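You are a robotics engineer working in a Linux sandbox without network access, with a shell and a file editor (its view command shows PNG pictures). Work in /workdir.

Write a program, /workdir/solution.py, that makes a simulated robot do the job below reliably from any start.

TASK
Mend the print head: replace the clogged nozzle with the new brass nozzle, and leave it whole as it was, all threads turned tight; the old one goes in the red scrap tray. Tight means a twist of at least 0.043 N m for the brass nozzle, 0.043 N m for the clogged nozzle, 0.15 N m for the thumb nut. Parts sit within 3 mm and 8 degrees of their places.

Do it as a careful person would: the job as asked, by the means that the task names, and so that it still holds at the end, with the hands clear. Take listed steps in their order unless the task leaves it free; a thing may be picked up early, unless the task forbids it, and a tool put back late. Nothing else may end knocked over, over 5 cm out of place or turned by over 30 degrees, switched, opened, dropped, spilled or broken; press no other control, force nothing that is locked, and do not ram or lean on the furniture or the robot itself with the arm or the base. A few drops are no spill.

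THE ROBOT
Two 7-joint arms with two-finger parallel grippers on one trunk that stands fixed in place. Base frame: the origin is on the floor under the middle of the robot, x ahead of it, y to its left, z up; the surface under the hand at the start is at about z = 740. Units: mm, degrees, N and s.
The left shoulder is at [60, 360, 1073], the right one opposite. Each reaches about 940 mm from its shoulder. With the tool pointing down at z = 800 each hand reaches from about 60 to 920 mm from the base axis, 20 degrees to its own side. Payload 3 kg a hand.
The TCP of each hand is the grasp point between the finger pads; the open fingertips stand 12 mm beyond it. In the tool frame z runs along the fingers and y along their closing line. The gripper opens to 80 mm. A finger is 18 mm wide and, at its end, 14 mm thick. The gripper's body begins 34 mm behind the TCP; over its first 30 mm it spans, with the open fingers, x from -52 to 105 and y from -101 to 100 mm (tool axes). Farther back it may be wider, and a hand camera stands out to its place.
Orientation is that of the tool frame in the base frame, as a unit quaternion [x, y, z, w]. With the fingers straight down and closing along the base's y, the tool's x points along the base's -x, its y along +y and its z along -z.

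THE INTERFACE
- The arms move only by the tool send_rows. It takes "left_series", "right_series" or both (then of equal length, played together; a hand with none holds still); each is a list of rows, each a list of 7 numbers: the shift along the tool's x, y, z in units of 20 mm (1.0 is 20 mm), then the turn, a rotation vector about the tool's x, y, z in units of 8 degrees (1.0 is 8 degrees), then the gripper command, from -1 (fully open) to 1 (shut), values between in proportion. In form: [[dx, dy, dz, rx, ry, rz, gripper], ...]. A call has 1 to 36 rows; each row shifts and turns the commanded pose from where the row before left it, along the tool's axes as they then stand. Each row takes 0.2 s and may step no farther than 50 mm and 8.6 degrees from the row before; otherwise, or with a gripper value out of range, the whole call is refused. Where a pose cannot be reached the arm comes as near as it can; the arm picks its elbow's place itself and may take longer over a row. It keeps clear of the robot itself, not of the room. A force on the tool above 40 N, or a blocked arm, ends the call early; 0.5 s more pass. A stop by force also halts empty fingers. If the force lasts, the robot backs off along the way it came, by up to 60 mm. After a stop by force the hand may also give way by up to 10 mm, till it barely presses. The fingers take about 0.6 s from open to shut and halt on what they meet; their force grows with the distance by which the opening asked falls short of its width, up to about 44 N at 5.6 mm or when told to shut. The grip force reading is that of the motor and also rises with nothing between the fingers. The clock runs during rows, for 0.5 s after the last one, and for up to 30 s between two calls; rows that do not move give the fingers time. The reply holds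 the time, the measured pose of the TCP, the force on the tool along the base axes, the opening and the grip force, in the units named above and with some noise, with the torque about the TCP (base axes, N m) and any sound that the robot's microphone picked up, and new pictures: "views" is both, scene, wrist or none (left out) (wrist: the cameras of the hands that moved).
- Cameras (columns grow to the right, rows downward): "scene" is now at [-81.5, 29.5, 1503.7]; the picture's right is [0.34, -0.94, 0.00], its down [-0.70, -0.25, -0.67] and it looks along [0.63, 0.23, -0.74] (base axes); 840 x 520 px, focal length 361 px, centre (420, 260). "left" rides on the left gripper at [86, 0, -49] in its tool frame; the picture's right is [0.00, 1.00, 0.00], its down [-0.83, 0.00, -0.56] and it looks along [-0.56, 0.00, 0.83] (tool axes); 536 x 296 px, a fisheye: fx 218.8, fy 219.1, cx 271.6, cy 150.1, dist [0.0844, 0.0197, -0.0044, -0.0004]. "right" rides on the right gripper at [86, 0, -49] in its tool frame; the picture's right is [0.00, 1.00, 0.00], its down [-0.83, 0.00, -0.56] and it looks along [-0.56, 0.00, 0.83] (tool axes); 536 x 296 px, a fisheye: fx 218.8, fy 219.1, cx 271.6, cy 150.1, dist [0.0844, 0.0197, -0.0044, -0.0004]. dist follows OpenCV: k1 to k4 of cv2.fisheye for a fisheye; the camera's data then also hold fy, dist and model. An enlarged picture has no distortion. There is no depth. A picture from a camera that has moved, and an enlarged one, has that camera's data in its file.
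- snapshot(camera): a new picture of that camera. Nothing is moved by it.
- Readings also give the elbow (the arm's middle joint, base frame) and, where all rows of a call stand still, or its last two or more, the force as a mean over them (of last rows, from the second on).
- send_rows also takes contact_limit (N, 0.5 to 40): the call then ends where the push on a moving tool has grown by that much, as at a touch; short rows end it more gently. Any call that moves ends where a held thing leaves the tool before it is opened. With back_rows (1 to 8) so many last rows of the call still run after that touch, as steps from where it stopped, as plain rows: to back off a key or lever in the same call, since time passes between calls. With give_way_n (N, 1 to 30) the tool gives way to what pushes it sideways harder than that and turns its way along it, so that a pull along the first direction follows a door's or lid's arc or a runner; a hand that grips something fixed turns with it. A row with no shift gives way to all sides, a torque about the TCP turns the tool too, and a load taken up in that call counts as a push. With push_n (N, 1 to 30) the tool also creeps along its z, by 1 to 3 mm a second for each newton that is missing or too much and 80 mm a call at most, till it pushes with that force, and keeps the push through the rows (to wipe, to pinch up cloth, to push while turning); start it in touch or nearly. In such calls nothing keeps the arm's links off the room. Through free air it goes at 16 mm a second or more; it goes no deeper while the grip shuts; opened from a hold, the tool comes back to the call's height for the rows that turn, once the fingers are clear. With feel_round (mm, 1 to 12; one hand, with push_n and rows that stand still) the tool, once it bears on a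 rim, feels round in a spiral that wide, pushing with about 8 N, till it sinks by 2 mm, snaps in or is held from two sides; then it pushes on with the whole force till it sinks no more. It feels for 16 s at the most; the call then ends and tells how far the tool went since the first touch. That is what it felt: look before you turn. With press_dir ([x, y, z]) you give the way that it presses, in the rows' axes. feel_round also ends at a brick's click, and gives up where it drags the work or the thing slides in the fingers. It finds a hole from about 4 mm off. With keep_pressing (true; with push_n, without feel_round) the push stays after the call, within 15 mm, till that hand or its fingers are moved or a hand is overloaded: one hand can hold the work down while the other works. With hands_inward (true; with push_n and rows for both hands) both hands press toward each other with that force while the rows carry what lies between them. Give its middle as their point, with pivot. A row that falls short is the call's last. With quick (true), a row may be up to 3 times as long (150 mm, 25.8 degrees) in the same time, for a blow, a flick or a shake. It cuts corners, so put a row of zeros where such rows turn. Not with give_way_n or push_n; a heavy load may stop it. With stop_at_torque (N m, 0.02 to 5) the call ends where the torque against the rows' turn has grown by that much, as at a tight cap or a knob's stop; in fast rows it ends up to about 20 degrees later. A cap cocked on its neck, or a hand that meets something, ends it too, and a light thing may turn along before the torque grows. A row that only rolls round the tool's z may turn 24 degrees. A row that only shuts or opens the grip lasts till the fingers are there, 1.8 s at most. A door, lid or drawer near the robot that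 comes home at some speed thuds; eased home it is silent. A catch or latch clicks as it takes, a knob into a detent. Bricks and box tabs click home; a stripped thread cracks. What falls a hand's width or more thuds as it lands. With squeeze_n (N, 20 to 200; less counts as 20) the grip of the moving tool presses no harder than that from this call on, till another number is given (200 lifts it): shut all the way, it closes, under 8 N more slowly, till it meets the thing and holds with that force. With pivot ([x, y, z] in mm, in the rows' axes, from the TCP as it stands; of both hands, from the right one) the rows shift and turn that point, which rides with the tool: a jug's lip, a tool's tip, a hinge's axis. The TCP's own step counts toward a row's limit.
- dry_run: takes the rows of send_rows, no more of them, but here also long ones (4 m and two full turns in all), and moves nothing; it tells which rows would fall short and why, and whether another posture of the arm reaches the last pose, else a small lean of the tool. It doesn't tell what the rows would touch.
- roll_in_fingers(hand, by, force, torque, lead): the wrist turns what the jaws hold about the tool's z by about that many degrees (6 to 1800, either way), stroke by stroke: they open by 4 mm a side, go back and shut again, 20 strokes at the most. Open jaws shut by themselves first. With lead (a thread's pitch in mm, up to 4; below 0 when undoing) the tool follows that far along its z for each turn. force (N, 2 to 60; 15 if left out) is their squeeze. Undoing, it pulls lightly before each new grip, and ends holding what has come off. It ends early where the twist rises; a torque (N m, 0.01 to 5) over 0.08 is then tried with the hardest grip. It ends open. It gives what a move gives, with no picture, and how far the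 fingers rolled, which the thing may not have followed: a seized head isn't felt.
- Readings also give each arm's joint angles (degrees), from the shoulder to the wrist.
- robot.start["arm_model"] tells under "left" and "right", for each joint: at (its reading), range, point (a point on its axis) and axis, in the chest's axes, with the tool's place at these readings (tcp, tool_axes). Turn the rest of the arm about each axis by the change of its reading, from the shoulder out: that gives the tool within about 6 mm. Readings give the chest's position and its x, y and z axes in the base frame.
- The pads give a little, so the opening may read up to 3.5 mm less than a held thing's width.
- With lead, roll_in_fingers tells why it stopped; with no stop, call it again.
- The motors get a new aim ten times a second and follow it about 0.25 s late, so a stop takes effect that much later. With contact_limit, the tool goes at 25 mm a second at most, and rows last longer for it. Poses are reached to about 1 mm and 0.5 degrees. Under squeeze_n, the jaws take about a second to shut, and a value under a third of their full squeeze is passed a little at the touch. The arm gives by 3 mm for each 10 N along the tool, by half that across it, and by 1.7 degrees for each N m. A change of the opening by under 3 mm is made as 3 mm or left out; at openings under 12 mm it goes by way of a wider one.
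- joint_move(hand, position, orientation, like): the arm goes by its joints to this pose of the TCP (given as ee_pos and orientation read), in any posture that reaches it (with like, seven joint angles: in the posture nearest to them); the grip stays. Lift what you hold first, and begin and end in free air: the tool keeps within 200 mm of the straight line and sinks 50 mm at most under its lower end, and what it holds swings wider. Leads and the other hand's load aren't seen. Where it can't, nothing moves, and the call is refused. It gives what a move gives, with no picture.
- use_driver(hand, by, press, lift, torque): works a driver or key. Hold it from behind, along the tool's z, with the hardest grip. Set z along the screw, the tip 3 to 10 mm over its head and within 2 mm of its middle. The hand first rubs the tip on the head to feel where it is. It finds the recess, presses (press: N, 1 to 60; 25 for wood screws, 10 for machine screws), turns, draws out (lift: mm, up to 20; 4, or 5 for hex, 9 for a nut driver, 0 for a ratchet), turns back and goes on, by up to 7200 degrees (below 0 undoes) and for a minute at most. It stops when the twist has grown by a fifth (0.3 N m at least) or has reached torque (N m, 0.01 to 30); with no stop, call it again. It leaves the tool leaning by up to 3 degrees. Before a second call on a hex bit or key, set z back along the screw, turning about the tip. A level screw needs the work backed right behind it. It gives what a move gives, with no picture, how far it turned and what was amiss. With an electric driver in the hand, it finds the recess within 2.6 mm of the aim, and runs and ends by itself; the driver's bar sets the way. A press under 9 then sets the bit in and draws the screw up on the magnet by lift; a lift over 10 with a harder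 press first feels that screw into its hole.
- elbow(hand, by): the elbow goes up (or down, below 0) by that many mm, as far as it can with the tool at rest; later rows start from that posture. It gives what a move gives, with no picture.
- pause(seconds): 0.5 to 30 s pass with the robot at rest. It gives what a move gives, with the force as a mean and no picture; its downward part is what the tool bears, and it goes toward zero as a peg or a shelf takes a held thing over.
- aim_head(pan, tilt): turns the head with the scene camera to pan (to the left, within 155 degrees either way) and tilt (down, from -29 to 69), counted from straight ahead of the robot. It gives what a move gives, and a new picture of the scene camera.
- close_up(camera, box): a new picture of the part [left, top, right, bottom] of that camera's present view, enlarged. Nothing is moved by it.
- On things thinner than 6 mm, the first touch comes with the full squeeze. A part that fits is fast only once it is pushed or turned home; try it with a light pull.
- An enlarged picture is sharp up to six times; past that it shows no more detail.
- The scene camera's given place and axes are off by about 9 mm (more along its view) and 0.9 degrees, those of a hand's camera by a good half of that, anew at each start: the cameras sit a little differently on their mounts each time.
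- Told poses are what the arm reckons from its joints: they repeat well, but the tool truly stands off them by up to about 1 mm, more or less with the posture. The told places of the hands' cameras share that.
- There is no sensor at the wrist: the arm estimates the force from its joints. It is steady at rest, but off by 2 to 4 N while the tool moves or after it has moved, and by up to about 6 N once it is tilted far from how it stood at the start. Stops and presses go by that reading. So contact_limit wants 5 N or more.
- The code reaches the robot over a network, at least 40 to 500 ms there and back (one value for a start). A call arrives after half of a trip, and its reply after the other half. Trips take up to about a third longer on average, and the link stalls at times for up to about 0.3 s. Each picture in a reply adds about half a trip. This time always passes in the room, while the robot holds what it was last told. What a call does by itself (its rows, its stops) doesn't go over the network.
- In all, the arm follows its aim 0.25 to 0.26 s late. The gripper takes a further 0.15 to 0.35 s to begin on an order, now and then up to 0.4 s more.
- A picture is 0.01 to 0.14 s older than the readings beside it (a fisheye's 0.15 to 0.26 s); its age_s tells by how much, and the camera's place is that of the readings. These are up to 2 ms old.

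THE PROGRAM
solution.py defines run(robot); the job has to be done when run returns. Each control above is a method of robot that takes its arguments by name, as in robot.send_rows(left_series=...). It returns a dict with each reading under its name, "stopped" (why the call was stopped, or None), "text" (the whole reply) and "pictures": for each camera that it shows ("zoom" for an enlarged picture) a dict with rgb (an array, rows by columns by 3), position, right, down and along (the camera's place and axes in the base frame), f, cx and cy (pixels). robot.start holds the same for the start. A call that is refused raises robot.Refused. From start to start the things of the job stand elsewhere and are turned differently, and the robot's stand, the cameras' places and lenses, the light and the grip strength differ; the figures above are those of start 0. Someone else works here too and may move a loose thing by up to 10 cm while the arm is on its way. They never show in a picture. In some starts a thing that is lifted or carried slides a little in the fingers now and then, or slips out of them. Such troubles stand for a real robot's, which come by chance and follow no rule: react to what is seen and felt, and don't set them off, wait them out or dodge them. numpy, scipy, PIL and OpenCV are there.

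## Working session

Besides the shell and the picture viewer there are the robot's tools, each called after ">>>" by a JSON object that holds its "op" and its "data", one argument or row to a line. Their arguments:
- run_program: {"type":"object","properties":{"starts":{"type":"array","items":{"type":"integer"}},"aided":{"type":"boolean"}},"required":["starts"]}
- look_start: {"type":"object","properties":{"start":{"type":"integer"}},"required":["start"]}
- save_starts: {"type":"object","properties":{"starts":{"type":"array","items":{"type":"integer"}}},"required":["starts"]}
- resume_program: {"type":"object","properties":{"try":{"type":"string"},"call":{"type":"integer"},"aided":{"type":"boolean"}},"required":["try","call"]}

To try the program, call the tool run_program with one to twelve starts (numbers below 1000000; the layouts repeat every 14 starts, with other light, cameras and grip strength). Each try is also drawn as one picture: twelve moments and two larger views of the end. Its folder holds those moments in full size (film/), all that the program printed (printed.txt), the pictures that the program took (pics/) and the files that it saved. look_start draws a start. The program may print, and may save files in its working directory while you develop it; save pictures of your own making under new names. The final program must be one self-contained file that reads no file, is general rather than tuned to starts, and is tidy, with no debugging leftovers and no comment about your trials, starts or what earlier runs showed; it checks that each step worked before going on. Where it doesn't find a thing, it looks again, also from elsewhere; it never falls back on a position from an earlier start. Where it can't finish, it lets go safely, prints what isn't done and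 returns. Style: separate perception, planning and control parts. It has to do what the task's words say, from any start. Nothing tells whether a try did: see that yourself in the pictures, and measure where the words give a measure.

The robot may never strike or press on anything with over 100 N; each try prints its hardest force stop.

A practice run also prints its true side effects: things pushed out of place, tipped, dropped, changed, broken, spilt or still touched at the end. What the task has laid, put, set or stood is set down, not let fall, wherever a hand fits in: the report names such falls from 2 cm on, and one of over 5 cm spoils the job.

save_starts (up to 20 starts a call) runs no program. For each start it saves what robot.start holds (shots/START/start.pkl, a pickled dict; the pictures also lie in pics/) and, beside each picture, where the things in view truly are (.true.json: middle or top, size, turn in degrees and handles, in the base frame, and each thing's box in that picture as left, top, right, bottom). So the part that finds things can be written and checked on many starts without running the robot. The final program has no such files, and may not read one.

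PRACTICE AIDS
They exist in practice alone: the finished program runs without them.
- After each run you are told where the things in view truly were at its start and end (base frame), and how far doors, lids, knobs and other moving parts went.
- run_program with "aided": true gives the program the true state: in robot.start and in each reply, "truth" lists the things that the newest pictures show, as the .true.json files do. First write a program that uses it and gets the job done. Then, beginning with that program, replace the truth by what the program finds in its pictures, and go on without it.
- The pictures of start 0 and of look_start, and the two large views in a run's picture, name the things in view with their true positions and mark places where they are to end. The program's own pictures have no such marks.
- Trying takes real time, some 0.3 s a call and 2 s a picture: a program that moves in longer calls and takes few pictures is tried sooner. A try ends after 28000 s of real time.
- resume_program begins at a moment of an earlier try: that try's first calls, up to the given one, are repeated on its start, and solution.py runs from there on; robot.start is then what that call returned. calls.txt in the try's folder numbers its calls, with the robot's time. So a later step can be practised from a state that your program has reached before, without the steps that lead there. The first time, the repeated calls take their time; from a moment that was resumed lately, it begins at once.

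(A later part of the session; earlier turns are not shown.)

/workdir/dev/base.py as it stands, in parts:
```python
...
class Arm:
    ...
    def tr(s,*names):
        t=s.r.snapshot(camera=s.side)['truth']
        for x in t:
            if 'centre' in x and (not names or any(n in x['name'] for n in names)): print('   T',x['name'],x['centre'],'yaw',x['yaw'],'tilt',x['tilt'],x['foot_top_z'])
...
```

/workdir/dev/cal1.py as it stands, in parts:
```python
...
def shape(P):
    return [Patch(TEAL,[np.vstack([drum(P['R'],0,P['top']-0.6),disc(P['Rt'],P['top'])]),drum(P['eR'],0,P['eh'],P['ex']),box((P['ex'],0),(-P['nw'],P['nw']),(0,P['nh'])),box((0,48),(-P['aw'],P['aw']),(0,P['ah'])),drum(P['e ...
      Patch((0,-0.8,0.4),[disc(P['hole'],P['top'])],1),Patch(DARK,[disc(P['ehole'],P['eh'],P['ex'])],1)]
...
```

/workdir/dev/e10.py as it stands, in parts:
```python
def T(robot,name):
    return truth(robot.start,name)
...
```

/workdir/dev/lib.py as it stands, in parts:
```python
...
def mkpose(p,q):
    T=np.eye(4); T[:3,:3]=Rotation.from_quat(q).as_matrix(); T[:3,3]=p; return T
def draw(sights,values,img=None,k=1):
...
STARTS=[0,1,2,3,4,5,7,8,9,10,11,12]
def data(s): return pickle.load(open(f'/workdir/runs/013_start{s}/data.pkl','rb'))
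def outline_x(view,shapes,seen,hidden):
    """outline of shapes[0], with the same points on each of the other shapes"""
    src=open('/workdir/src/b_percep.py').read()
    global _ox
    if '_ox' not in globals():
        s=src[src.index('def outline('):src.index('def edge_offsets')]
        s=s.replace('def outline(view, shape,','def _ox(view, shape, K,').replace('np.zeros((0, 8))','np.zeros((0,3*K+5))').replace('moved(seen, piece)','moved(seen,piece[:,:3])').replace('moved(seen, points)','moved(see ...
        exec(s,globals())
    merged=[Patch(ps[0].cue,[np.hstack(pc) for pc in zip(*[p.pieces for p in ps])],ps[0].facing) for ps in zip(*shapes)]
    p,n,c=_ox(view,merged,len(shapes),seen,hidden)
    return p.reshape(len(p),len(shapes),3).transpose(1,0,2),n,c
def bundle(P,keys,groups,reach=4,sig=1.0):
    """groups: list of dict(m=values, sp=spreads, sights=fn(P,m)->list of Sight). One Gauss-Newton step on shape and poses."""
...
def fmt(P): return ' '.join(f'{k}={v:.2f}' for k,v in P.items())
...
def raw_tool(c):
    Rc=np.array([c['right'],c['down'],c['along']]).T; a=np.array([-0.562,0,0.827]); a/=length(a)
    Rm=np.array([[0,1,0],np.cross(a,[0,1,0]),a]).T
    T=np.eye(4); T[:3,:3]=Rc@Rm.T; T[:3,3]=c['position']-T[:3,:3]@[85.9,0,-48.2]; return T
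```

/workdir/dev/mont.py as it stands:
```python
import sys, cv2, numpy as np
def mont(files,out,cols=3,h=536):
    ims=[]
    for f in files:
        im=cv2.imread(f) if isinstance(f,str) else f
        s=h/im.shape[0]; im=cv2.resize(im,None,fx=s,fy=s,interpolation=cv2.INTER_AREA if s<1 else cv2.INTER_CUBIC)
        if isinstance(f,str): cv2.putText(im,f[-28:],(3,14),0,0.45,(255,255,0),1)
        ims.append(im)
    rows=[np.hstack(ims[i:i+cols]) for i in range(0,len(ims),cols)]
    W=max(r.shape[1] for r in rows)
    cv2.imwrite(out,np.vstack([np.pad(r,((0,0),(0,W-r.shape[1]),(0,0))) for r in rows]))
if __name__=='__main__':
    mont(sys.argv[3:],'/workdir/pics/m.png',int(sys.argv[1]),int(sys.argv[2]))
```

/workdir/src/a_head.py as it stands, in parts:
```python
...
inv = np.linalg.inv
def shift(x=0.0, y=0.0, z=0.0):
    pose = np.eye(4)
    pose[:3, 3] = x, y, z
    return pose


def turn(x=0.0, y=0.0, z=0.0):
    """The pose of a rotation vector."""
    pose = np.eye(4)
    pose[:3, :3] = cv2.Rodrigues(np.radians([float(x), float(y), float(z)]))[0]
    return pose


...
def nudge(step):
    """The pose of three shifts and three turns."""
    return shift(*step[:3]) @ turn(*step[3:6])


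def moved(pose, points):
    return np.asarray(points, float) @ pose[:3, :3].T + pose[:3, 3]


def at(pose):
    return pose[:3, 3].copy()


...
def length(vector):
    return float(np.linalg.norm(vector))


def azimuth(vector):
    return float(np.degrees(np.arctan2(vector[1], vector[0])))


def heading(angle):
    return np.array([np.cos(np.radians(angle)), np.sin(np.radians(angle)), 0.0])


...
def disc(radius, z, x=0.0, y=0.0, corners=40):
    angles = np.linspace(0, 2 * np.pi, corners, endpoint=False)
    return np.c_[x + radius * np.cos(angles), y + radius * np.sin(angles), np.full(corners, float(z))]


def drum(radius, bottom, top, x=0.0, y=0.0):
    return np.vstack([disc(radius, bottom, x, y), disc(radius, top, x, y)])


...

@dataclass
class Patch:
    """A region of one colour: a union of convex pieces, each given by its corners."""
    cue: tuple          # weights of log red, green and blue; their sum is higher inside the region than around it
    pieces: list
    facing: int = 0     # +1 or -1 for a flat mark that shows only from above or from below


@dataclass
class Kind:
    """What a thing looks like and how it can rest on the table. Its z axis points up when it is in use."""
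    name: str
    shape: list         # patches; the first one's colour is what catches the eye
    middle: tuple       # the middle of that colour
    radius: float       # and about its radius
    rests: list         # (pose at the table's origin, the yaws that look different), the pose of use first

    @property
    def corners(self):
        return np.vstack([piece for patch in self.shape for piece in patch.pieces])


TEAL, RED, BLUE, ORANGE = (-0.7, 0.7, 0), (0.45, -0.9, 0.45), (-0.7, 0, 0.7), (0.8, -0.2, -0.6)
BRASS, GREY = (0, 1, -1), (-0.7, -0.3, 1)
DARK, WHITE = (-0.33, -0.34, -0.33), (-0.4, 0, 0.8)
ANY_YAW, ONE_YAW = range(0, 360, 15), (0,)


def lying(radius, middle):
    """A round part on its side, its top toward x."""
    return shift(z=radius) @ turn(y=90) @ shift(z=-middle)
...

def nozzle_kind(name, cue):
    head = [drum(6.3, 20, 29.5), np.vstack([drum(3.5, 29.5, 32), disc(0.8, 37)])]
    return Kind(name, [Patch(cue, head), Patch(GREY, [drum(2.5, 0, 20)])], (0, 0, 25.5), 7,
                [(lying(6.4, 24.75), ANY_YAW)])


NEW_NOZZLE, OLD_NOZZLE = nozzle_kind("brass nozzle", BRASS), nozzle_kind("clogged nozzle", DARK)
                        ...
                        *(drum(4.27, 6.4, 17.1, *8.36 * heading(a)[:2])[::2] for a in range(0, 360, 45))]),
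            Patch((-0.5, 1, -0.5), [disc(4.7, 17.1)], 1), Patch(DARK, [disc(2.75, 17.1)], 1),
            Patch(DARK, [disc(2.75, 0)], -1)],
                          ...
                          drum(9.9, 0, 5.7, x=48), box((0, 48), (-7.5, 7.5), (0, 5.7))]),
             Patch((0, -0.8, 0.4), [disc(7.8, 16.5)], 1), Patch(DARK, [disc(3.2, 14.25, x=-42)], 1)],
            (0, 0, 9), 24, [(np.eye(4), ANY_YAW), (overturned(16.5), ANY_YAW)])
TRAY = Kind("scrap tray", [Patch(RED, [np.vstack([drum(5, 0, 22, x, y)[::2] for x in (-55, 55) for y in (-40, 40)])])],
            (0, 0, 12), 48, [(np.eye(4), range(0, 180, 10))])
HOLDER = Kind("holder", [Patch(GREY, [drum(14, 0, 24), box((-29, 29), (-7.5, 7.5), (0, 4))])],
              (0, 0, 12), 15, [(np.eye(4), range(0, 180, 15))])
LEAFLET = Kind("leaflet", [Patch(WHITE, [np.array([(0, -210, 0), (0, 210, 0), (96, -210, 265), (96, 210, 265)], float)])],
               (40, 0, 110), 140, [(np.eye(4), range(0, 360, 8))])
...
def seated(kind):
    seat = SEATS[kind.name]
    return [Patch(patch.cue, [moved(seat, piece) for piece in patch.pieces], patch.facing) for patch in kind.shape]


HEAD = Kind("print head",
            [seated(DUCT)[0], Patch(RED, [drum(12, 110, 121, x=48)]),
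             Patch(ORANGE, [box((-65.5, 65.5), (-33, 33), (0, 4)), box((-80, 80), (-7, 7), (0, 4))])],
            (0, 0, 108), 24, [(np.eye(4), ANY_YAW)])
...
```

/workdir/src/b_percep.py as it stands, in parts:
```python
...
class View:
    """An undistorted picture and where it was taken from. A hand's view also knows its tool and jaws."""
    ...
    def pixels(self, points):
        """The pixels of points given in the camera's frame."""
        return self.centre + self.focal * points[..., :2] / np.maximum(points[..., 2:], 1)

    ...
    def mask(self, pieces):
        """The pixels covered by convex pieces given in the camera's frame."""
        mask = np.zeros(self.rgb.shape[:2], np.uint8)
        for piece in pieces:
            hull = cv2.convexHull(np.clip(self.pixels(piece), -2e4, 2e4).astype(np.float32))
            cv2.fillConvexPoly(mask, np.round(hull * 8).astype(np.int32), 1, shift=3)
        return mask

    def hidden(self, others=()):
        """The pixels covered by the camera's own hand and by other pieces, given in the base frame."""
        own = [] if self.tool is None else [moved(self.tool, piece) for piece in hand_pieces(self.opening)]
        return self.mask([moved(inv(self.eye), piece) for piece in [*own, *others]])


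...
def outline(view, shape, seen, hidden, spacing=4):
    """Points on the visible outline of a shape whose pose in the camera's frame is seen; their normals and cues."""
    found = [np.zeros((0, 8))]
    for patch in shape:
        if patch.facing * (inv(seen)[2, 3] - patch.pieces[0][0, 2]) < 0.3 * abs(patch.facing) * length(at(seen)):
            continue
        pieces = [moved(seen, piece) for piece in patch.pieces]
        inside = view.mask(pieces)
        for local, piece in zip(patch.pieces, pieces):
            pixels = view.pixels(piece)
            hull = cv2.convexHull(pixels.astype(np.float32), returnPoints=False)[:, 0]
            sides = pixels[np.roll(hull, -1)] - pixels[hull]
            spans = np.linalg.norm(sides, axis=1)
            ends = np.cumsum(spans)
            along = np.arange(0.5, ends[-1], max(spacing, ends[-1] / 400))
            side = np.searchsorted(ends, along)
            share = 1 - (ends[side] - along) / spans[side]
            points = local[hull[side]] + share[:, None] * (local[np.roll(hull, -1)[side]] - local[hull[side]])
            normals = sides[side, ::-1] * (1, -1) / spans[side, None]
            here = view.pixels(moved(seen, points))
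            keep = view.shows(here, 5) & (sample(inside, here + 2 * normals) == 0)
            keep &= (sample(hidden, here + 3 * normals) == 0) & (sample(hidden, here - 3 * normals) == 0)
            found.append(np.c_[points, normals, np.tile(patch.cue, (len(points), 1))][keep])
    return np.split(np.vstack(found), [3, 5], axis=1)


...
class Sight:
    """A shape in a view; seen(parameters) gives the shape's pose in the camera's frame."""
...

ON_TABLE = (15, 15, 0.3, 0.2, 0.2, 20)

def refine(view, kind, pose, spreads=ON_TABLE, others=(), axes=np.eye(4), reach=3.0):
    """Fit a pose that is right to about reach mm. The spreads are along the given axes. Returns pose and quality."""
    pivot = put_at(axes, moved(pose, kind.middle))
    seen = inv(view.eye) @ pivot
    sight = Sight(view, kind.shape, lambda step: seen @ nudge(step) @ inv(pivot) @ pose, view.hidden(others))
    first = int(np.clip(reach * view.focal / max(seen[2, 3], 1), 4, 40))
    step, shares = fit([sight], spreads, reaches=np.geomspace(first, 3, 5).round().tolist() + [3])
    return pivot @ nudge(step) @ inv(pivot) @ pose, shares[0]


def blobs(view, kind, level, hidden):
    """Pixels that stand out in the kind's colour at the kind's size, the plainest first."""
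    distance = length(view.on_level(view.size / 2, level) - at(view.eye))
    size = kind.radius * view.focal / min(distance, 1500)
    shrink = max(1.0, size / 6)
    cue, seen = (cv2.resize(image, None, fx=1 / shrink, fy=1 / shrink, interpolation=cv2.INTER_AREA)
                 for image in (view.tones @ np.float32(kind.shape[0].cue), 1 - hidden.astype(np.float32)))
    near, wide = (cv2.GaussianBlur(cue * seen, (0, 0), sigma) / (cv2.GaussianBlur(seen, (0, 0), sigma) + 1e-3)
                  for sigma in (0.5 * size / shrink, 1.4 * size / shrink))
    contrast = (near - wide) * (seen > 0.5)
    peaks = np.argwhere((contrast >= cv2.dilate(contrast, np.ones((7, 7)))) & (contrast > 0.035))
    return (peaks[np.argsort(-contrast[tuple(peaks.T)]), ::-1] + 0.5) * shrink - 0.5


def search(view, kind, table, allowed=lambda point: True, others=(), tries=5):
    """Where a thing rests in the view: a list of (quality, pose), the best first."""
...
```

View /workdir/pics/m.png

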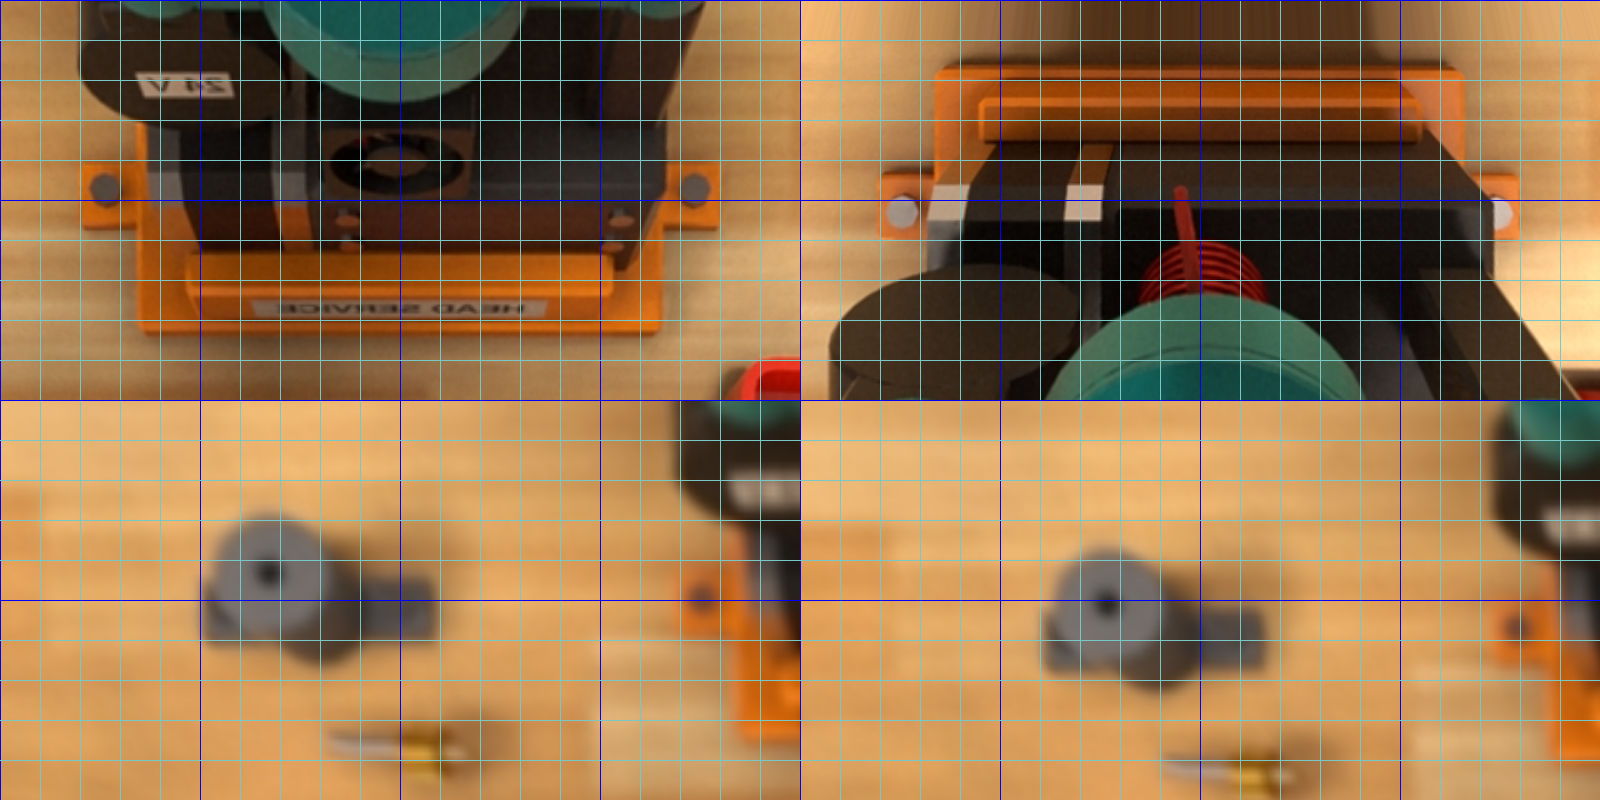

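```bash
cd /workdir; cat >> dev/lib.py <<'E'
def truth0(s):
    out={}
    for f in glob.glob(f'/workdir/shots/{s}/pics/*.true.json'):
        for t in json.load(open(f))['things']:
            if 'centre' in t or t['name'] not in out: out[t['name']]=t
    return out
E
cat > dev/t.py <<'E'
exec(open('/workdir/dev/lib.py').read())
for s in range(14):
    t=truth0(s); print(s,[(k[-7:],v.get('centre',v.get('top')),v['size'],v['yaw']) for k,v in t.items() if k in('red scrap tray','leaflet')])
P,M=pickle.load(open('/workdir/dev/M2.pkl','rb'))
S={}
def add(n,v,pieces,er=3):
    m=cv2.erode(v.mask([moved(inv(v.eye),p) for p in pieces]),np.ones((er,er)))>0; m&=v.hidden()==0
    if m.sum()>10:
        t=v.tones[m]; S.setdefault(n,[]).append(np.percentile(np.c_[t[:,0]-t[:,1],t[:,1]-t[:,2],t[:,1]],[10,50,90],axis=0))
for s in STARTS:
    d=data(s); H=shift(d['H'][0],d['H'][1],740)@turn(z=d['face']+90); T=raw_tool(d['over_raw'])
    sc=View(d['scene4']); Hs=search(sc,HEAD,740)[0][1]
    for tag,v,HH in (('s',sc,Hs),('h',View(d['over'],T,80,M[s][:6]),H)):
        add('teal'+tag,v,[moved(HH,disc(6,114,0,16))]); add('nut'+tag,v,[moved(HH,drum(9,112,118,48))])
        add('orange'+tag,v,[moved(HH,box((-60,60),(29,32),(0,4)))]); add('wood'+tag,v,[moved(HH,box((-300,300),(60,140),(0,0)))])
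        add('floor'+tag,v,[moved(HH,box((-200,200),(280,330),(0,0)))]); add('holder'+tag,v,[moved(HH,drum(12,3,22,-170))])
        t=truth0(s); D=HH@inv(H)
        if 'red scrap tray' in t: add('tray'+tag,v,[moved(D@shift(*t['red scrap tray'].get('centre',t['red scrap tray'].get('top'))),disc(35,0))])
        if 'leaflet' in t: c=t['leaflet']; add('leaf'+tag,v,[moved(D@shift(*c['centre'][:2],740)@turn(z=c['yaw']+90),np.array([(-90,-200,15),(-90,200,15),(-50,200,130),(-50,-200,130)]))])
    for k in ('duct0','duct1','duct2','duct3'):
        if k in d:
            v=View(d[k],mkpose(*d[k]['tool']),80,M[s][:6]); add('tealc',v,[moved(H,disc(6,114,0,16)),moved(H,disc(6,114,0,-16))]); add('nutc',v,[moved(H,drum(10,112,120,48))])
    if 'brass nozzle' in d['truth']:
      for k in ('b0','b1'):
        if k in d:
            v=View(d[k]); N=np.array(d['truth']['brass nozzle']['centre']); h=search(v,NEW_NOZZLE,740,lambda p: length(p-N)<25)
            if h and h[0][0]>0.6: add('brass',v,[moved(h[0][1],drum(5.5,21,29))]); add('steel',v,[moved(h[0][1],drum(2,1,15))])
for n,a in S.items():
    a=np.array(a); print(f'{n:8s}',len(a),*[f'| {lab} p10 {a[:,0,i].min():5.2f} med {a[:,1,i].min():5.2f}..{a[:,1,i].max():5.2f} p90 {a[:,2,i].max():5.2f}' for i,lab in enumerate(('R-G','G-B','G'))])
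E
python3 dev/t.py
```

```text
0 [('ap tray', [669.0, 293.0, 751.0], [120.0, 90.0, 22.0], -59.0)]
1 [('ap tray', [746.0, 204.0, 751.0], [120.0, 90.0, 22.0], 170.0)]
2 [('ap tray', [587.0, 240.0, 751.0], [120.0, 90.0, 22.0], -88.0)]
3 [('ap tray', [751.0, 150.0, 751.0], [120.0, 90.0, 22.0], -161.0)]
4 [('ap tray', [851.0, -51.0, 744.0], [110.0, 80.0], -12.0)]
5 [('ap tray', [765.0, 280.0, 744.0], [110.0, 80.0], -105.0), ('leaflet', [1018.0, -30.0, 873.0], [420.0, 193.0, 265.0], -74.0)]
6 [('ap tray', [638.0, 150.0, 751.0], [120.0, 90.0, 22.0], 29.0)]
7 [('ap tray', [704.0, 260.0, 751.0], [120.0, 90.0, 22.0], -89.0)]
8 [('ap tray', [717.0, 167.0, 751.0], [120.0, 90.0, 22.0], 159.0)]
9 [('ap tray', [695.0, 276.0, 751.0], [120.0, 90.0, 22.0], -83.0)]
10 [('ap tray', [703.0, 294.0, 751.0], [120.0, 90.0, 22.0], -81.0)]
11 [('ap tray', [717.0, 367.0, 744.0], [110.0, 80.0], 0.0)]
12 [('ap tray', [692.0, 146.0, 751.0], [120.0, 90.0, 22.0], -67.0)]
13 [('ap tray', [629.0, 159.0, 751.0], [120.0, 90.0, 22.0], 44.0), ('leaflet', [870.0, 63.0, 873.0], [420.0, 193.0, 265.0], -101.0)]
teals    12 | R-G p10 -1.44 med -1.42..-1.20 p90 -1.19 | G-B p10 -0.00 med  0.00.. 0.05 p90  0.05 | G p10  5.07 med  5.07.. 5.35 p90  5.36
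nuts     12 | R-G p10  0.61 med  0.93.. 1.36 p90  1.45 | G-B p10  0.20 med  0.40.. 0.70 p90  0.89 | G p10  3.76 med  4.07.. 4.48 p90  4.62
oranges  12 | R-G p10  0.32 med  0.43.. 0.60 p90  0.67 | G-B p10  0.55 med  0.79.. 1.21 p90  1.51 | G p10  4.40 med  4.69.. 5.00 p90  5.22
woods    12 | R-G p10  0.07 med  0.17.. 0.24 p90  1.23 | G-B p10  0.27 med  0.37.. 0.42 p90  0.53 | G p10  4.24 med  5.04.. 5.32 p90  5.50
holders  12 | R-G p10 -0.03 med  0.02.. 0.15 p90  0.23 | G-B p10 -0.02 med  0.01.. 0.14 p90  0.27 | G p10  4.14 med  4.30.. 4.63 p90  4.90
trays    12 | R-G p10  1.12 med  1.19.. 1.51 p90  1.53 | G-B p10  0.27 med  0.31.. 0.79 p90  0.85 | G p10  3.84 med  3.91.. 4.30 p90  4.37
tealh    12 | R-G p10 -1.13 med -1.11..-0.66 p90 -0.62 | G-B p10  0.03 med  0.04.. 0.14 p90  0.16 | G p10  4.01 med  4.04.. 4.74 p90  4.76
nuth     12 | R-G p10  0.50 med  0.97.. 1.31 p90  1.46 | G-B p10  0.40 med  0.49.. 0.81 p90  1.03 | G p10  3.37 med  3.49.. 3.89 p90  4.11
orangeh  12 | R-G p10  0.31 med  0.45.. 0.57 p90  0.66 | G-B p10  0.33 med  0.51.. 0.92 p90  1.28 | G p10  3.77 med  4.12.. 4.70 p90  4.80
woodh    12 | R-G p10  0.08 med  0.14.. 0.26 p90  1.12 | G-B p10  0.21 med  0.34.. 0.44 p90  0.54 | G p10  4.31 med  5.02.. 5.33 p90  5.49
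holderh  12 | R-G p10 -0.06 med -0.04.. 0.08 p90  0.22 | G-B p10 -0.03 med -0.02.. 0.11 p90  0.31 | G p10  3.92 med  4.35.. 4.74 p90  4.83
trayh    12 | R-G p10  0.88 med  0.97.. 1.47 p90  1.51 | G-B p10  0.17 med  0.19.. 0.68 p90  0.78 | G p10  3.62 med  3.74.. 4.59 p90  4.69
tealc    43 | R-G p10 -1.18 med -1.12..-0.33 p90 -0.24 | G-B p10  0.04 med  0.05.. 0.16 p90  0.17 | G p10  3.95 med  3.98.. 4.84 p90  4.91
nutc     43 | R-G p10  0.30 med  0.87.. 1.47 p90  1.51 | G-B p10  0.16 med  0.21.. 0.78 p90  0.92 | G p10  3.28 med  3.49.. 4.18 p90  4.44
brass    4 | R-G p10  0.12 med  0.37.. 0.40 p90  0.54 | G-B p10  0.35 med  1.06.. 1.16 p90  1.42 | G p10  4.13 med  4.41.. 4.62 p90  5.27
steel    4 | R-G p10  0.01 med  0.14.. 0.16 p90  0.28 | G-B p10  0.01 med  0.13.. 0.19 p90  0.38 | G p10  4.41 med  4.55.. 4.79 p90  5.49
floors   3 | R-G p10  0.21 med  0.24.. 0.30 p90  0.31 | G-B p10  0.28 med  0.33.. 0.39 p90  0.42 | G p10  3.43 med  3.51.. 3.65 p90  3.76
leafs    1 | R-G p10 -0.03 med  0.10.. 0.10 p90  0.60 | G-B p10  0.11 med  0.13.. 0.13 p90  0.50 | G p10  4.26 med  5.37.. 5.37 p90  5.52
leafh    1 | R-G p10 -0.06 med  0.02.. 0.02 p90  0.34 | G-B p10  0.05 med  0.07.. 0.07 p90  0.22 | G p10  4.46 med  5.33.. 5.33 p90  5.49
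```

```bash
cd /workdir; python3 - <<'E'
p='src/a_head.py'; s=open(p).read()
s=s.replace('''@dataclass
class Patch:
    """A region of one colour: a union of convex pieces, each given by its corners."""
    cue: tuple          # weights of log red, green and blue; their sum is higher inside the region than around it
''','''@dataclass
class Colour:
    """A colour, in terms of the logarithms of red, green and blue."""
    cue: tuple                  # weights whose sum is higher on this colour than beside it
    redness: tuple = (-9, 9)    # the range of red less green
    yellowness: tuple = (-9, 9)     # of green less blue
    brightness: tuple = (0, 9)      # of green

    def covers(self, tones):
        red, green, blue = np.moveaxis(tones, -1, 0)
        tests = ((red - green, self.redness), (green - blue, self.yellowness), (green, self.brightness))
        return np.all([(value > low) & (value < high) for value, (low, high) in tests], axis=0)


TEAL = Colour((-0.7, 0.7, 0), redness=(-9, -0.1), yellowness=(-0.15, 0.4))
RED = Colour((0.45, -0.9, 0.45), redness=(0.6, 9))
BLUE = Colour((-0.7, 0, 0.7), redness=(-9, 0.05), yellowness=(-9, -0.15))
ORANGE = Colour((0.8, -0.2, -0.6), redness=(0.33, 0.9), yellowness=(0.4, 9))
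BRASS = Colour((0, 1, -1), redness=(0.1, 0.7), yellowness=(0.6, 9))
GREY = Colour((-0.7, -0.3, 1), redness=(-0.15, 0.3), yellowness=(-0.15, 0.3))
WHITE = Colour((-0.4, 0, 0.8), redness=(-0.15, 0.2), yellowness=(-0.15, 0.24), brightness=(4.7, 9))
DARK = Colour((-0.33, -0.34, -0.33), redness=(-0.2, 0.6), brightness=(0, 4.15))
WOOD = Colour((0, 0, 0), redness=(0.02, 0.42), yellowness=(0.2, 0.7), brightness=(4.1, 9))


@dataclass
class Patch:
    """A region of one colour: a union of convex pieces, each given by its corners."""
    colour: Colour
''')
i=s.index('TEAL, RED, BLUE, ORANGE ='); j=s.index('ANY_YAW,')
s=s[:i]+s[j:]
s=s.replace('def nozzle_kind(name, cue)','def nozzle_kind(name, colour)').replace('Patch(cue, head)','Patch(colour, head)').replace('Patch((-0.5, 1, -0.5),','Patch(Colour((-0.5, 1, -0.5)),').replace('Patch((0, -0.8, 0.4),','Patch(Colour((0, -0.8, 0.4)),').replace('Patch(patch.cue,','Patch(patch.colour,')
open(p,'w').write(s)
p='src/b_percep.py'; s=open(p).read()
s=s.replace('np.tile(patch.cue,','np.tile(patch.colour.cue,')
s=s.replace('''ON_TABLE = (''','''def colour_match(view, shape, seen, hidden):
    """From 0 to 1: whether the shape's solid patches have their colours, and the first one's ends at its outline."""
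    masks = [view.mask([moved(seen, piece) for piece in patch.pieces]) for patch in shape if not patch.facing]
    width = 2 * int(0.1 * np.sqrt(masks[0].sum())) + 5
    around = cv2.dilate(masks[0], np.ones((width, width))) > cv2.dilate(masks[0], np.ones((3, 3)))

    def share(colour, region):
        tones = view.tones[region & (hidden == 0)]
        return colour.covers(tones).mean() if len(tones) > 8 else 0.5

    match, in_front = min(1, 1.3 - 1.3 * share(shape[0].colour, around)), np.zeros_like(hidden)
    for patch, mask in zip(shape, masks):
        match *= min(1, share(patch.colour, mask > in_front) / 0.5)
        in_front |= mask
    return match


ON_TABLE = (''')
s=s.replace('''    return pivot @ nudge(step) @ inv(pivot) @ pose, shares[0]
''','''    quality = shares[0] * colour_match(view, kind.shape, sight.seen(step), sight.hidden)
    return view.eye @ sight.seen(step), quality
''')
s=s.replace('''    cue, seen = (cv2.resize(image, None, fx=1 / shrink, fy=1 / shrink, interpolation=cv2.INTER_AREA)
                 for image in (view.tones @ np.float32(kind.shape[0].cue), 1 - hidden.astype(np.float32)))
    near, wide = (cv2.GaussianBlur(cue * seen, (0, 0), sigma) / (cv2.GaussianBlur(seen, (0, 0), sigma) + 1e-3)
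                  for sigma in (0.5 * size / shrink, 1.4 * size / shrink))
    contrast = (near - wide) * (seen > 0.5)
    peaks = np.argwhere((contrast >= cv2.dilate(contrast, np.ones((7, 7)))) & (contrast > 0.035))
''','''    coloured = (kind.shape[0].colour.covers(view.tones) & (hidden == 0)).astype(np.float32)
    coloured = cv2.resize(coloured, None, fx=1 / shrink, fy=1 / shrink, interpolation=cv2.INTER_AREA)
    near, wide = (cv2.GaussianBlur(coloured, (0, 0), share * size / shrink, borderType=cv2.BORDER_CONSTANT)
                  for share in (0.6, 1.6))
    contrast = near - wide
    peaks = np.argwhere((contrast >= cv2.dilate(contrast, np.ones((7, 7)))) & (contrast > 0.1))
''')
open(p,'w').write(s)
E
sed -i 's/Patch(ps\[0\].cue,/Patch(ps[0].colour,/' dev/lib.py
cat > dev/t.py <<'E'
exec(open('/workdir/dev/lib.py').read())
import time
P,M=pickle.load(open('/workdir/dev/M2.pkl','rb'))
def rep(v,kind,ref,ims=None,**k):
    t=time.time(); hits=search(v,kind,740,**k); t=time.time()-t
    if not hits: return 'none'
    q,p=hits[0]; c=moved(p,(0,0,18.5)) if 'nozzle' in kind.name else at(p)
    nxt=[h[0] for h in hits if length(at(h[1])-at(p))>kind.radius*1.5]
    if ims is not None: ims+=draw([Sight(v,kind.shape,lambda m: inv(v.eye)@p,v.hidden())],0)
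    return f'{kind.name[-6:]} {q:.2f}/{max(nxt,default=0):.2f} {(c-ref)[:2].round(0)} {azimuth(p[:3,2 if "nozzle" in kind.name else 0]):.0f}'
ims=[]
for s in STARTS:
    d=data(s); tr={k:np.array(v.get('centre',v.get('top'))) for k,v in {**truth0(s),**d['truth']}.items()}; T=raw_tool(d['over_raw'])
    v=View(d['scene4']); print(s,'|'.join([rep(v,HEAD,d['H']),rep(v,TRAY,tr['red scrap tray']),rep(v,NEW_NOZZLE,tr.get('brass nozzle',0),allowed=lambda p: length((p-d['H'])[:2])<260 and (p-d['H'])@heading(d['face'])<120,tries=8)]),end='|')
    v=View(d['over'],T,80,M[s][:6]); print('|'.join([rep(v,LEAFLET,d['H'],ims,tries=3),rep(v,TRAY,tr['red scrap tray']),rep(v,HOLDER,d['H'])]))
    print('      ','|'.join(rep(View(d[k],raw_tool(d[k]),80,M[s][:6]),NEW_NOZZLE,tr['brass nozzle']) for k in ('b0w','b1w','b0','b1')))
mont(ims,'/workdir/pics/m.png',4,400)
E
python3 dev/t.py
```

```text
0 t head 0.75/0.09 [ 1. -8.] 90|p tray 0.70/0.00 [ 1. -9.] 119|nozzle 0.74/0.50 [ 0. -8.] 33|eaflet 0.67/0.00 [102.   5.] 1|p tray 0.53/0.48 [ 1. -4.] 121|holder 0.75/0.39 [   2. -168.] 90
       nozzle 0.73/0.31 [ 1. -0.] 38|nozzle 0.64/0.44 [0. 0.] 40|nozzle 0.60/0.45 [1. 0.] 38|nozzle 0.60/0.00 [ 1. -1.] 39
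1 t head 0.64/0.00 [-1.  0.] 91|p tray 0.48/0.00 [-1. -3.] 170|nozzle 0.45/0.35 [123.  29.] -81|eaflet 0.88/0.00 [265.  32.] -175|p tray 0.50/0.41 [ 3. -4.] 169|holder 0.72/0.50 [   0. -173.] 92
       nozzle 0.59/0.41 [1. 1.] 79|nozzle 0.49/0.37 [0. 0.] 72|nozzle 0.40/0.00 [2. 1.] 79|nozzle 0.59/0.01 [ 1. -1.] 77
2 t head 0.69/0.10 [ 7. -7.] 91|p tray 0.80/0.00 [ 5. -8.] 92|nozzle 0.63/0.48 [ 9. -9.] -164|eaflet 0.82/0.00 [172.  38.] -3|p tray 0.71/0.39 [ 2. -3.] 92|holder 0.70/0.49 [   1. -173.] 92
       nozzle 0.80/0.49 [-0. -0.] -160|nozzle 0.70/0.48 [-1. -0.] -156|nozzle 0.68/0.00 [0. 0.] -159|nozzle 0.40/0.00 [-1. -1.] -163
3 t head 0.60/0.06 [-25.   6.] 90|p tray 0.51/0.00 [-23.   6.] 17|nozzle 0.82/0.36 [-24.   8.] 94|eaflet 0.69/0.04 [216.  82.] 7|p tray 0.56/0.40 [ 5. -2.] 18|holder 0.66/0.45 [  -2. -173.] 91
       nozzle 0.78/0.64 [3. 4.] 100|nozzle 0.76/0.54 [-4. -0.] 95|nozzle 0.62/0.00 [2. 4.] 96|nozzle 0.68/0.46 [-4. -0.] 97
4 t head 0.70/0.07 [20.  1.] 89|p tray 0.84/0.00 [24. -0.] 168|nozzle 0.88/0.41 [20. -2.] 37|eaflet 0.94/0.03 [252. -15.] 176|p tray 0.66/0.39 [-1.  3.] 169|holder 0.75/0.48 [   2. -168.] 92
       nozzle 0.70/0.48 [3. 6.] 35|nozzle 0.84/0.00 [-6.  1.] 41|nozzle 0.61/0.17 [4. 6.] 40|nozzle 0.60/0.00 [-6.  2.] 40
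5 t head 0.67/0.09 [-23.  -8.] 89|p tray 0.44/0.08 [-23. -12.] 74|nozzle 0.50/0.45 [-19.  -5.] 109|eaflet 0.85/0.11 [ 151. -104.] 16|p tray 0.89/0.70 [-190. -508.] 90|holder 0.67/0.46 [   2. -171.] 91
       nozzle 0.71/0.31 [0. 1.] 96|nozzle 0.70/0.43 [-0.  0.] 96|nozzle 0.54/0.00 [1. 1.] 98|nozzle 0.74/0.00 [ 0. -1.] 100
7 t head 0.72/0.08 [ 6. -3.] 90|p tray 0.60/0.00 [ 8. -4.] 92|nozzle 0.78/0.44 [ 5. -2.] -86|eaflet 0.78/0.00 [128. -26.] 1|p tray 0.51/0.46 [-1. -1.] 91|holder 0.72/0.45 [   2. -172.] 92
       nozzle 0.77/0.45 [ 3. -5.] -82|nozzle 0.78/0.29 [2. 1.] -81|nozzle 0.57/0.00 [ 4. -4.] -85|nozzle 0.58/0.00 [2. 2.] -84
8 t head 0.76/0.02 [14.  1.] 91|p tray 0.53/0.11 [13. -0.] 159|nozzle 0.77/0.47 [16. -0.] -126|eaflet 0.85/0.00 [211.  82.] -9|p tray 0.64/0.49 [ 4. -4.] 157|holder 0.72/0.37 [   1. -169.] 92
       nozzle 0.73/0.24 [-7.  1.] -131|nozzle 0.78/0.16 [-1. -6.] -130|nozzle 0.51/0.00 [-6.  1.] -131|nozzle 0.81/0.28 [-1. -6.] -130
9 t head 0.76/0.06 [1. 0.] 91|p tray 0.62/0.00 [-3. -0.] 100|nozzle 0.50/0.48 [-63.  61.] -48|eaflet 0.89/0.03 [222.  16.] -4|p tray 0.65/0.45 [1. 1.] 97|holder 0.68/0.53 [  -2. -171.] 80
       nozzle 0.54/0.25 [258. 141.] 77|nozzle 0.63/0.00 [-0. -0.] 47|nozzle 0.10/0.00 [-48. -33.] 43|nozzle 0.52/0.36 [ 0. -1.] 47
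10 t head 0.74/0.06 [-3. -4.] 90|p tray 0.64/0.05 [-2. -4.] 100|nozzle 0.74/0.42 [-4. -3.] 137|eaflet 0.88/0.00 [184. -84.] 15|p tray 0.51/0.43 [4. 0.] 98|holder 0.69/0.48 [  -1. -167.] 92
       nozzle 0.68/0.41 [-0.  1.] 134|nozzle 0.69/0.29 [-1.  1.] 133|nozzle 0.44/0.31 [0. 2.] 136|nozzle 0.63/0.08 [-0.  1.] 135
11 t head 0.69/0.00 [-14.  -7.] 135|p tray 0.54/0.00 [-17. -10.] 179|nozzle 0.77/0.51 [-17.  -7.] 103|eaflet 0.70/0.00 [ 90. 247.] 56|p tray 0.73/0.38 [ 0. -0.] 3|holder 0.77/0.48 [ 119. -117.] 135
       nozzle 0.74/0.25 [-1.  0.] 106|nozzle 0.69/0.32 [-2. -1.] 99|nozzle 0.54/0.39 [-0. -0.] 106|nozzle 0.61/0.58 [10. 76.] -73
12 t head 0.66/0.14 [-11.   9.] 89|p tray 0.61/0.05 [-7. 10.] 111|nozzle 0.86/0.45 [-11.  12.] 91|eaflet 0.94/0.00 [239. 101.] -6|p tray 0.49/0.44 [-0. -4.] 113|holder 0.81/0.54 [   4. -172.] 91
       nozzle 0.56/0.30 [247. 115.] 74|nozzle 0.88/0.63 [1. 1.] 87|nozzle 0.08/0.00 [  3. -65.] 90|nozzle 0.70/0.01 [1. 1.] 87
```

View /workdir/pics/m.png

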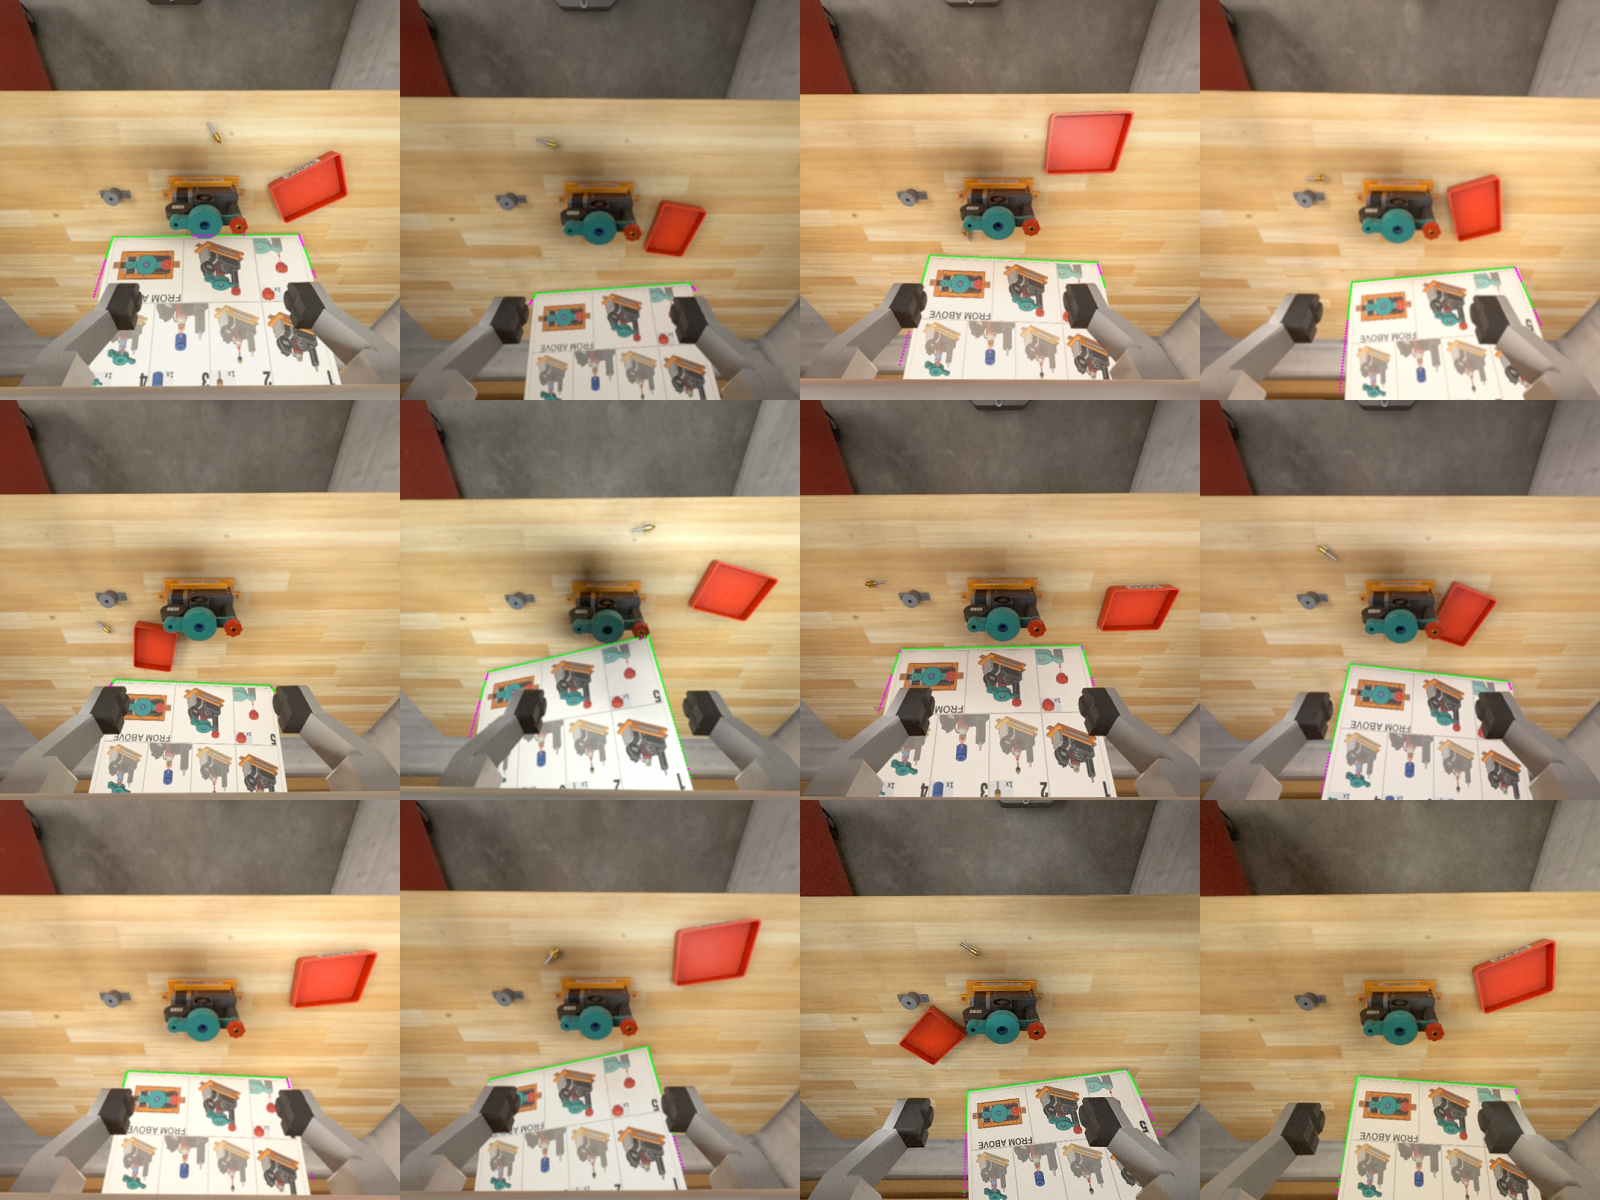

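```bash
cd /workdir; cat > dev/cal5.py <<'E'
exec(open('/workdir/dev/lib.py').read())
P,M=pickle.load(open('/workdir/dev/M2.pkl','rb'))
N=dict(r=6.3,h0=20,h1=29.5,cr=3.5,c1=32,tr=0.8,sr=2.5)
def noz(N): return [Patch(BRASS,[drum(N['r'],N['h0'],N['h1']),np.vstack([drum(N['cr'],N['h1'],N['c1']),disc(N['tr'],37)])]),Patch(GREY,[drum(N['sr'],0,N['h0'])])]
Tt=dict(a=55,b=40,a0=55,b0=40,h=22)
def tray(T): return [Patch(RED,[np.vstack([disc(5,z,x*a,y*b,20) for x in (-1,1) for y in (-1,1) for z,a,b in ((0,T['a0'],T['b0']),(T['h'],T['a'],T['b']))])])]
GN=[];GT=[]
for s in (0,1,2,5,9,10,11,12):
    d=data(s); tr={k:np.array(v.get('centre',v.get('top'))) for k,v in {**truth0(s),**d['truth']}.items()}
    for kind,ks,G,fn,name in ((NEW_NOZZLE,('b0','b1'),GN,noz,'brass nozzle'),(TRAY,('r0w','over','scene4'),GT,tray,'red scrap tray')):
        for k in ks:
            if k not in d or (s==12 and k=='r0w'): continue
            v=View(d[k],raw_tool(d[k]),80,M[s][:6]) if k!='scene4' else View(d[k]); h=search(v,kind,740,lambda p: length(p-tr[name])<40)
            if h and h[0][0]>0.3:
                c=shift(*at(h[0][1])); hid=v.hidden()
                G.append(dict(m=np.zeros(6),sp=[5,5,.2,0,0,5],sights=lambda P,m,v=v,T=h[0][1],c=c,hid=hid,fn=fn:[Sight(v,fn(P),lambda p: inv(v.eye)@c@nudge(p)@inv(c)@T,hid)],shapes=lambda P,fn=fn:[fn(P)]))
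for it in range(10): N,e=bundle(N,list(N),GN,5 if it<5 else 3); Tt,e2=bundle(Tt,list(Tt),GT,8 if it<5 else 3,3)
print(fmt(N),e,'|',fmt(Tt),e2)
ims=[]
for g in GN[:12]:
    S=g['sights'](N,g['m']); u=(S[0].view.pixels(moved(S[0].seen(g['m']),(0,0,18)))*2).astype(int); im=np.pad(draw(S,g['m'],k=2)[0],((200,200),(200,200),(0,0))); ims.append(im[u[1]:u[1]+400,u[0]:u[0]+400])
for g in GT[:6]:
    S=g['sights'](Tt,g['m']); u=(S[0].view.pixels(moved(S[0].seen(g['m']),(0,0,11)))).astype(int); im=np.pad(draw(S,g['m'],k=1)[0],((200,200),(200,200),(0,0))); ims.append(im[u[1]+40:u[1]+360,u[0]+40:u[0]+360])
mont(ims,'/workdir/pics/m.png',6,290)
E
python3 dev/cal5.py
```

```text
r=6.41 h0=20.11 h1=28.85 cr=3.02 c1=32.71 tr=0.70 sr=1.90 0.55409930446252 | a=54.59 b=39.59 a0=50.44 b0=35.51 h=23.14 0.34965664560836573
```

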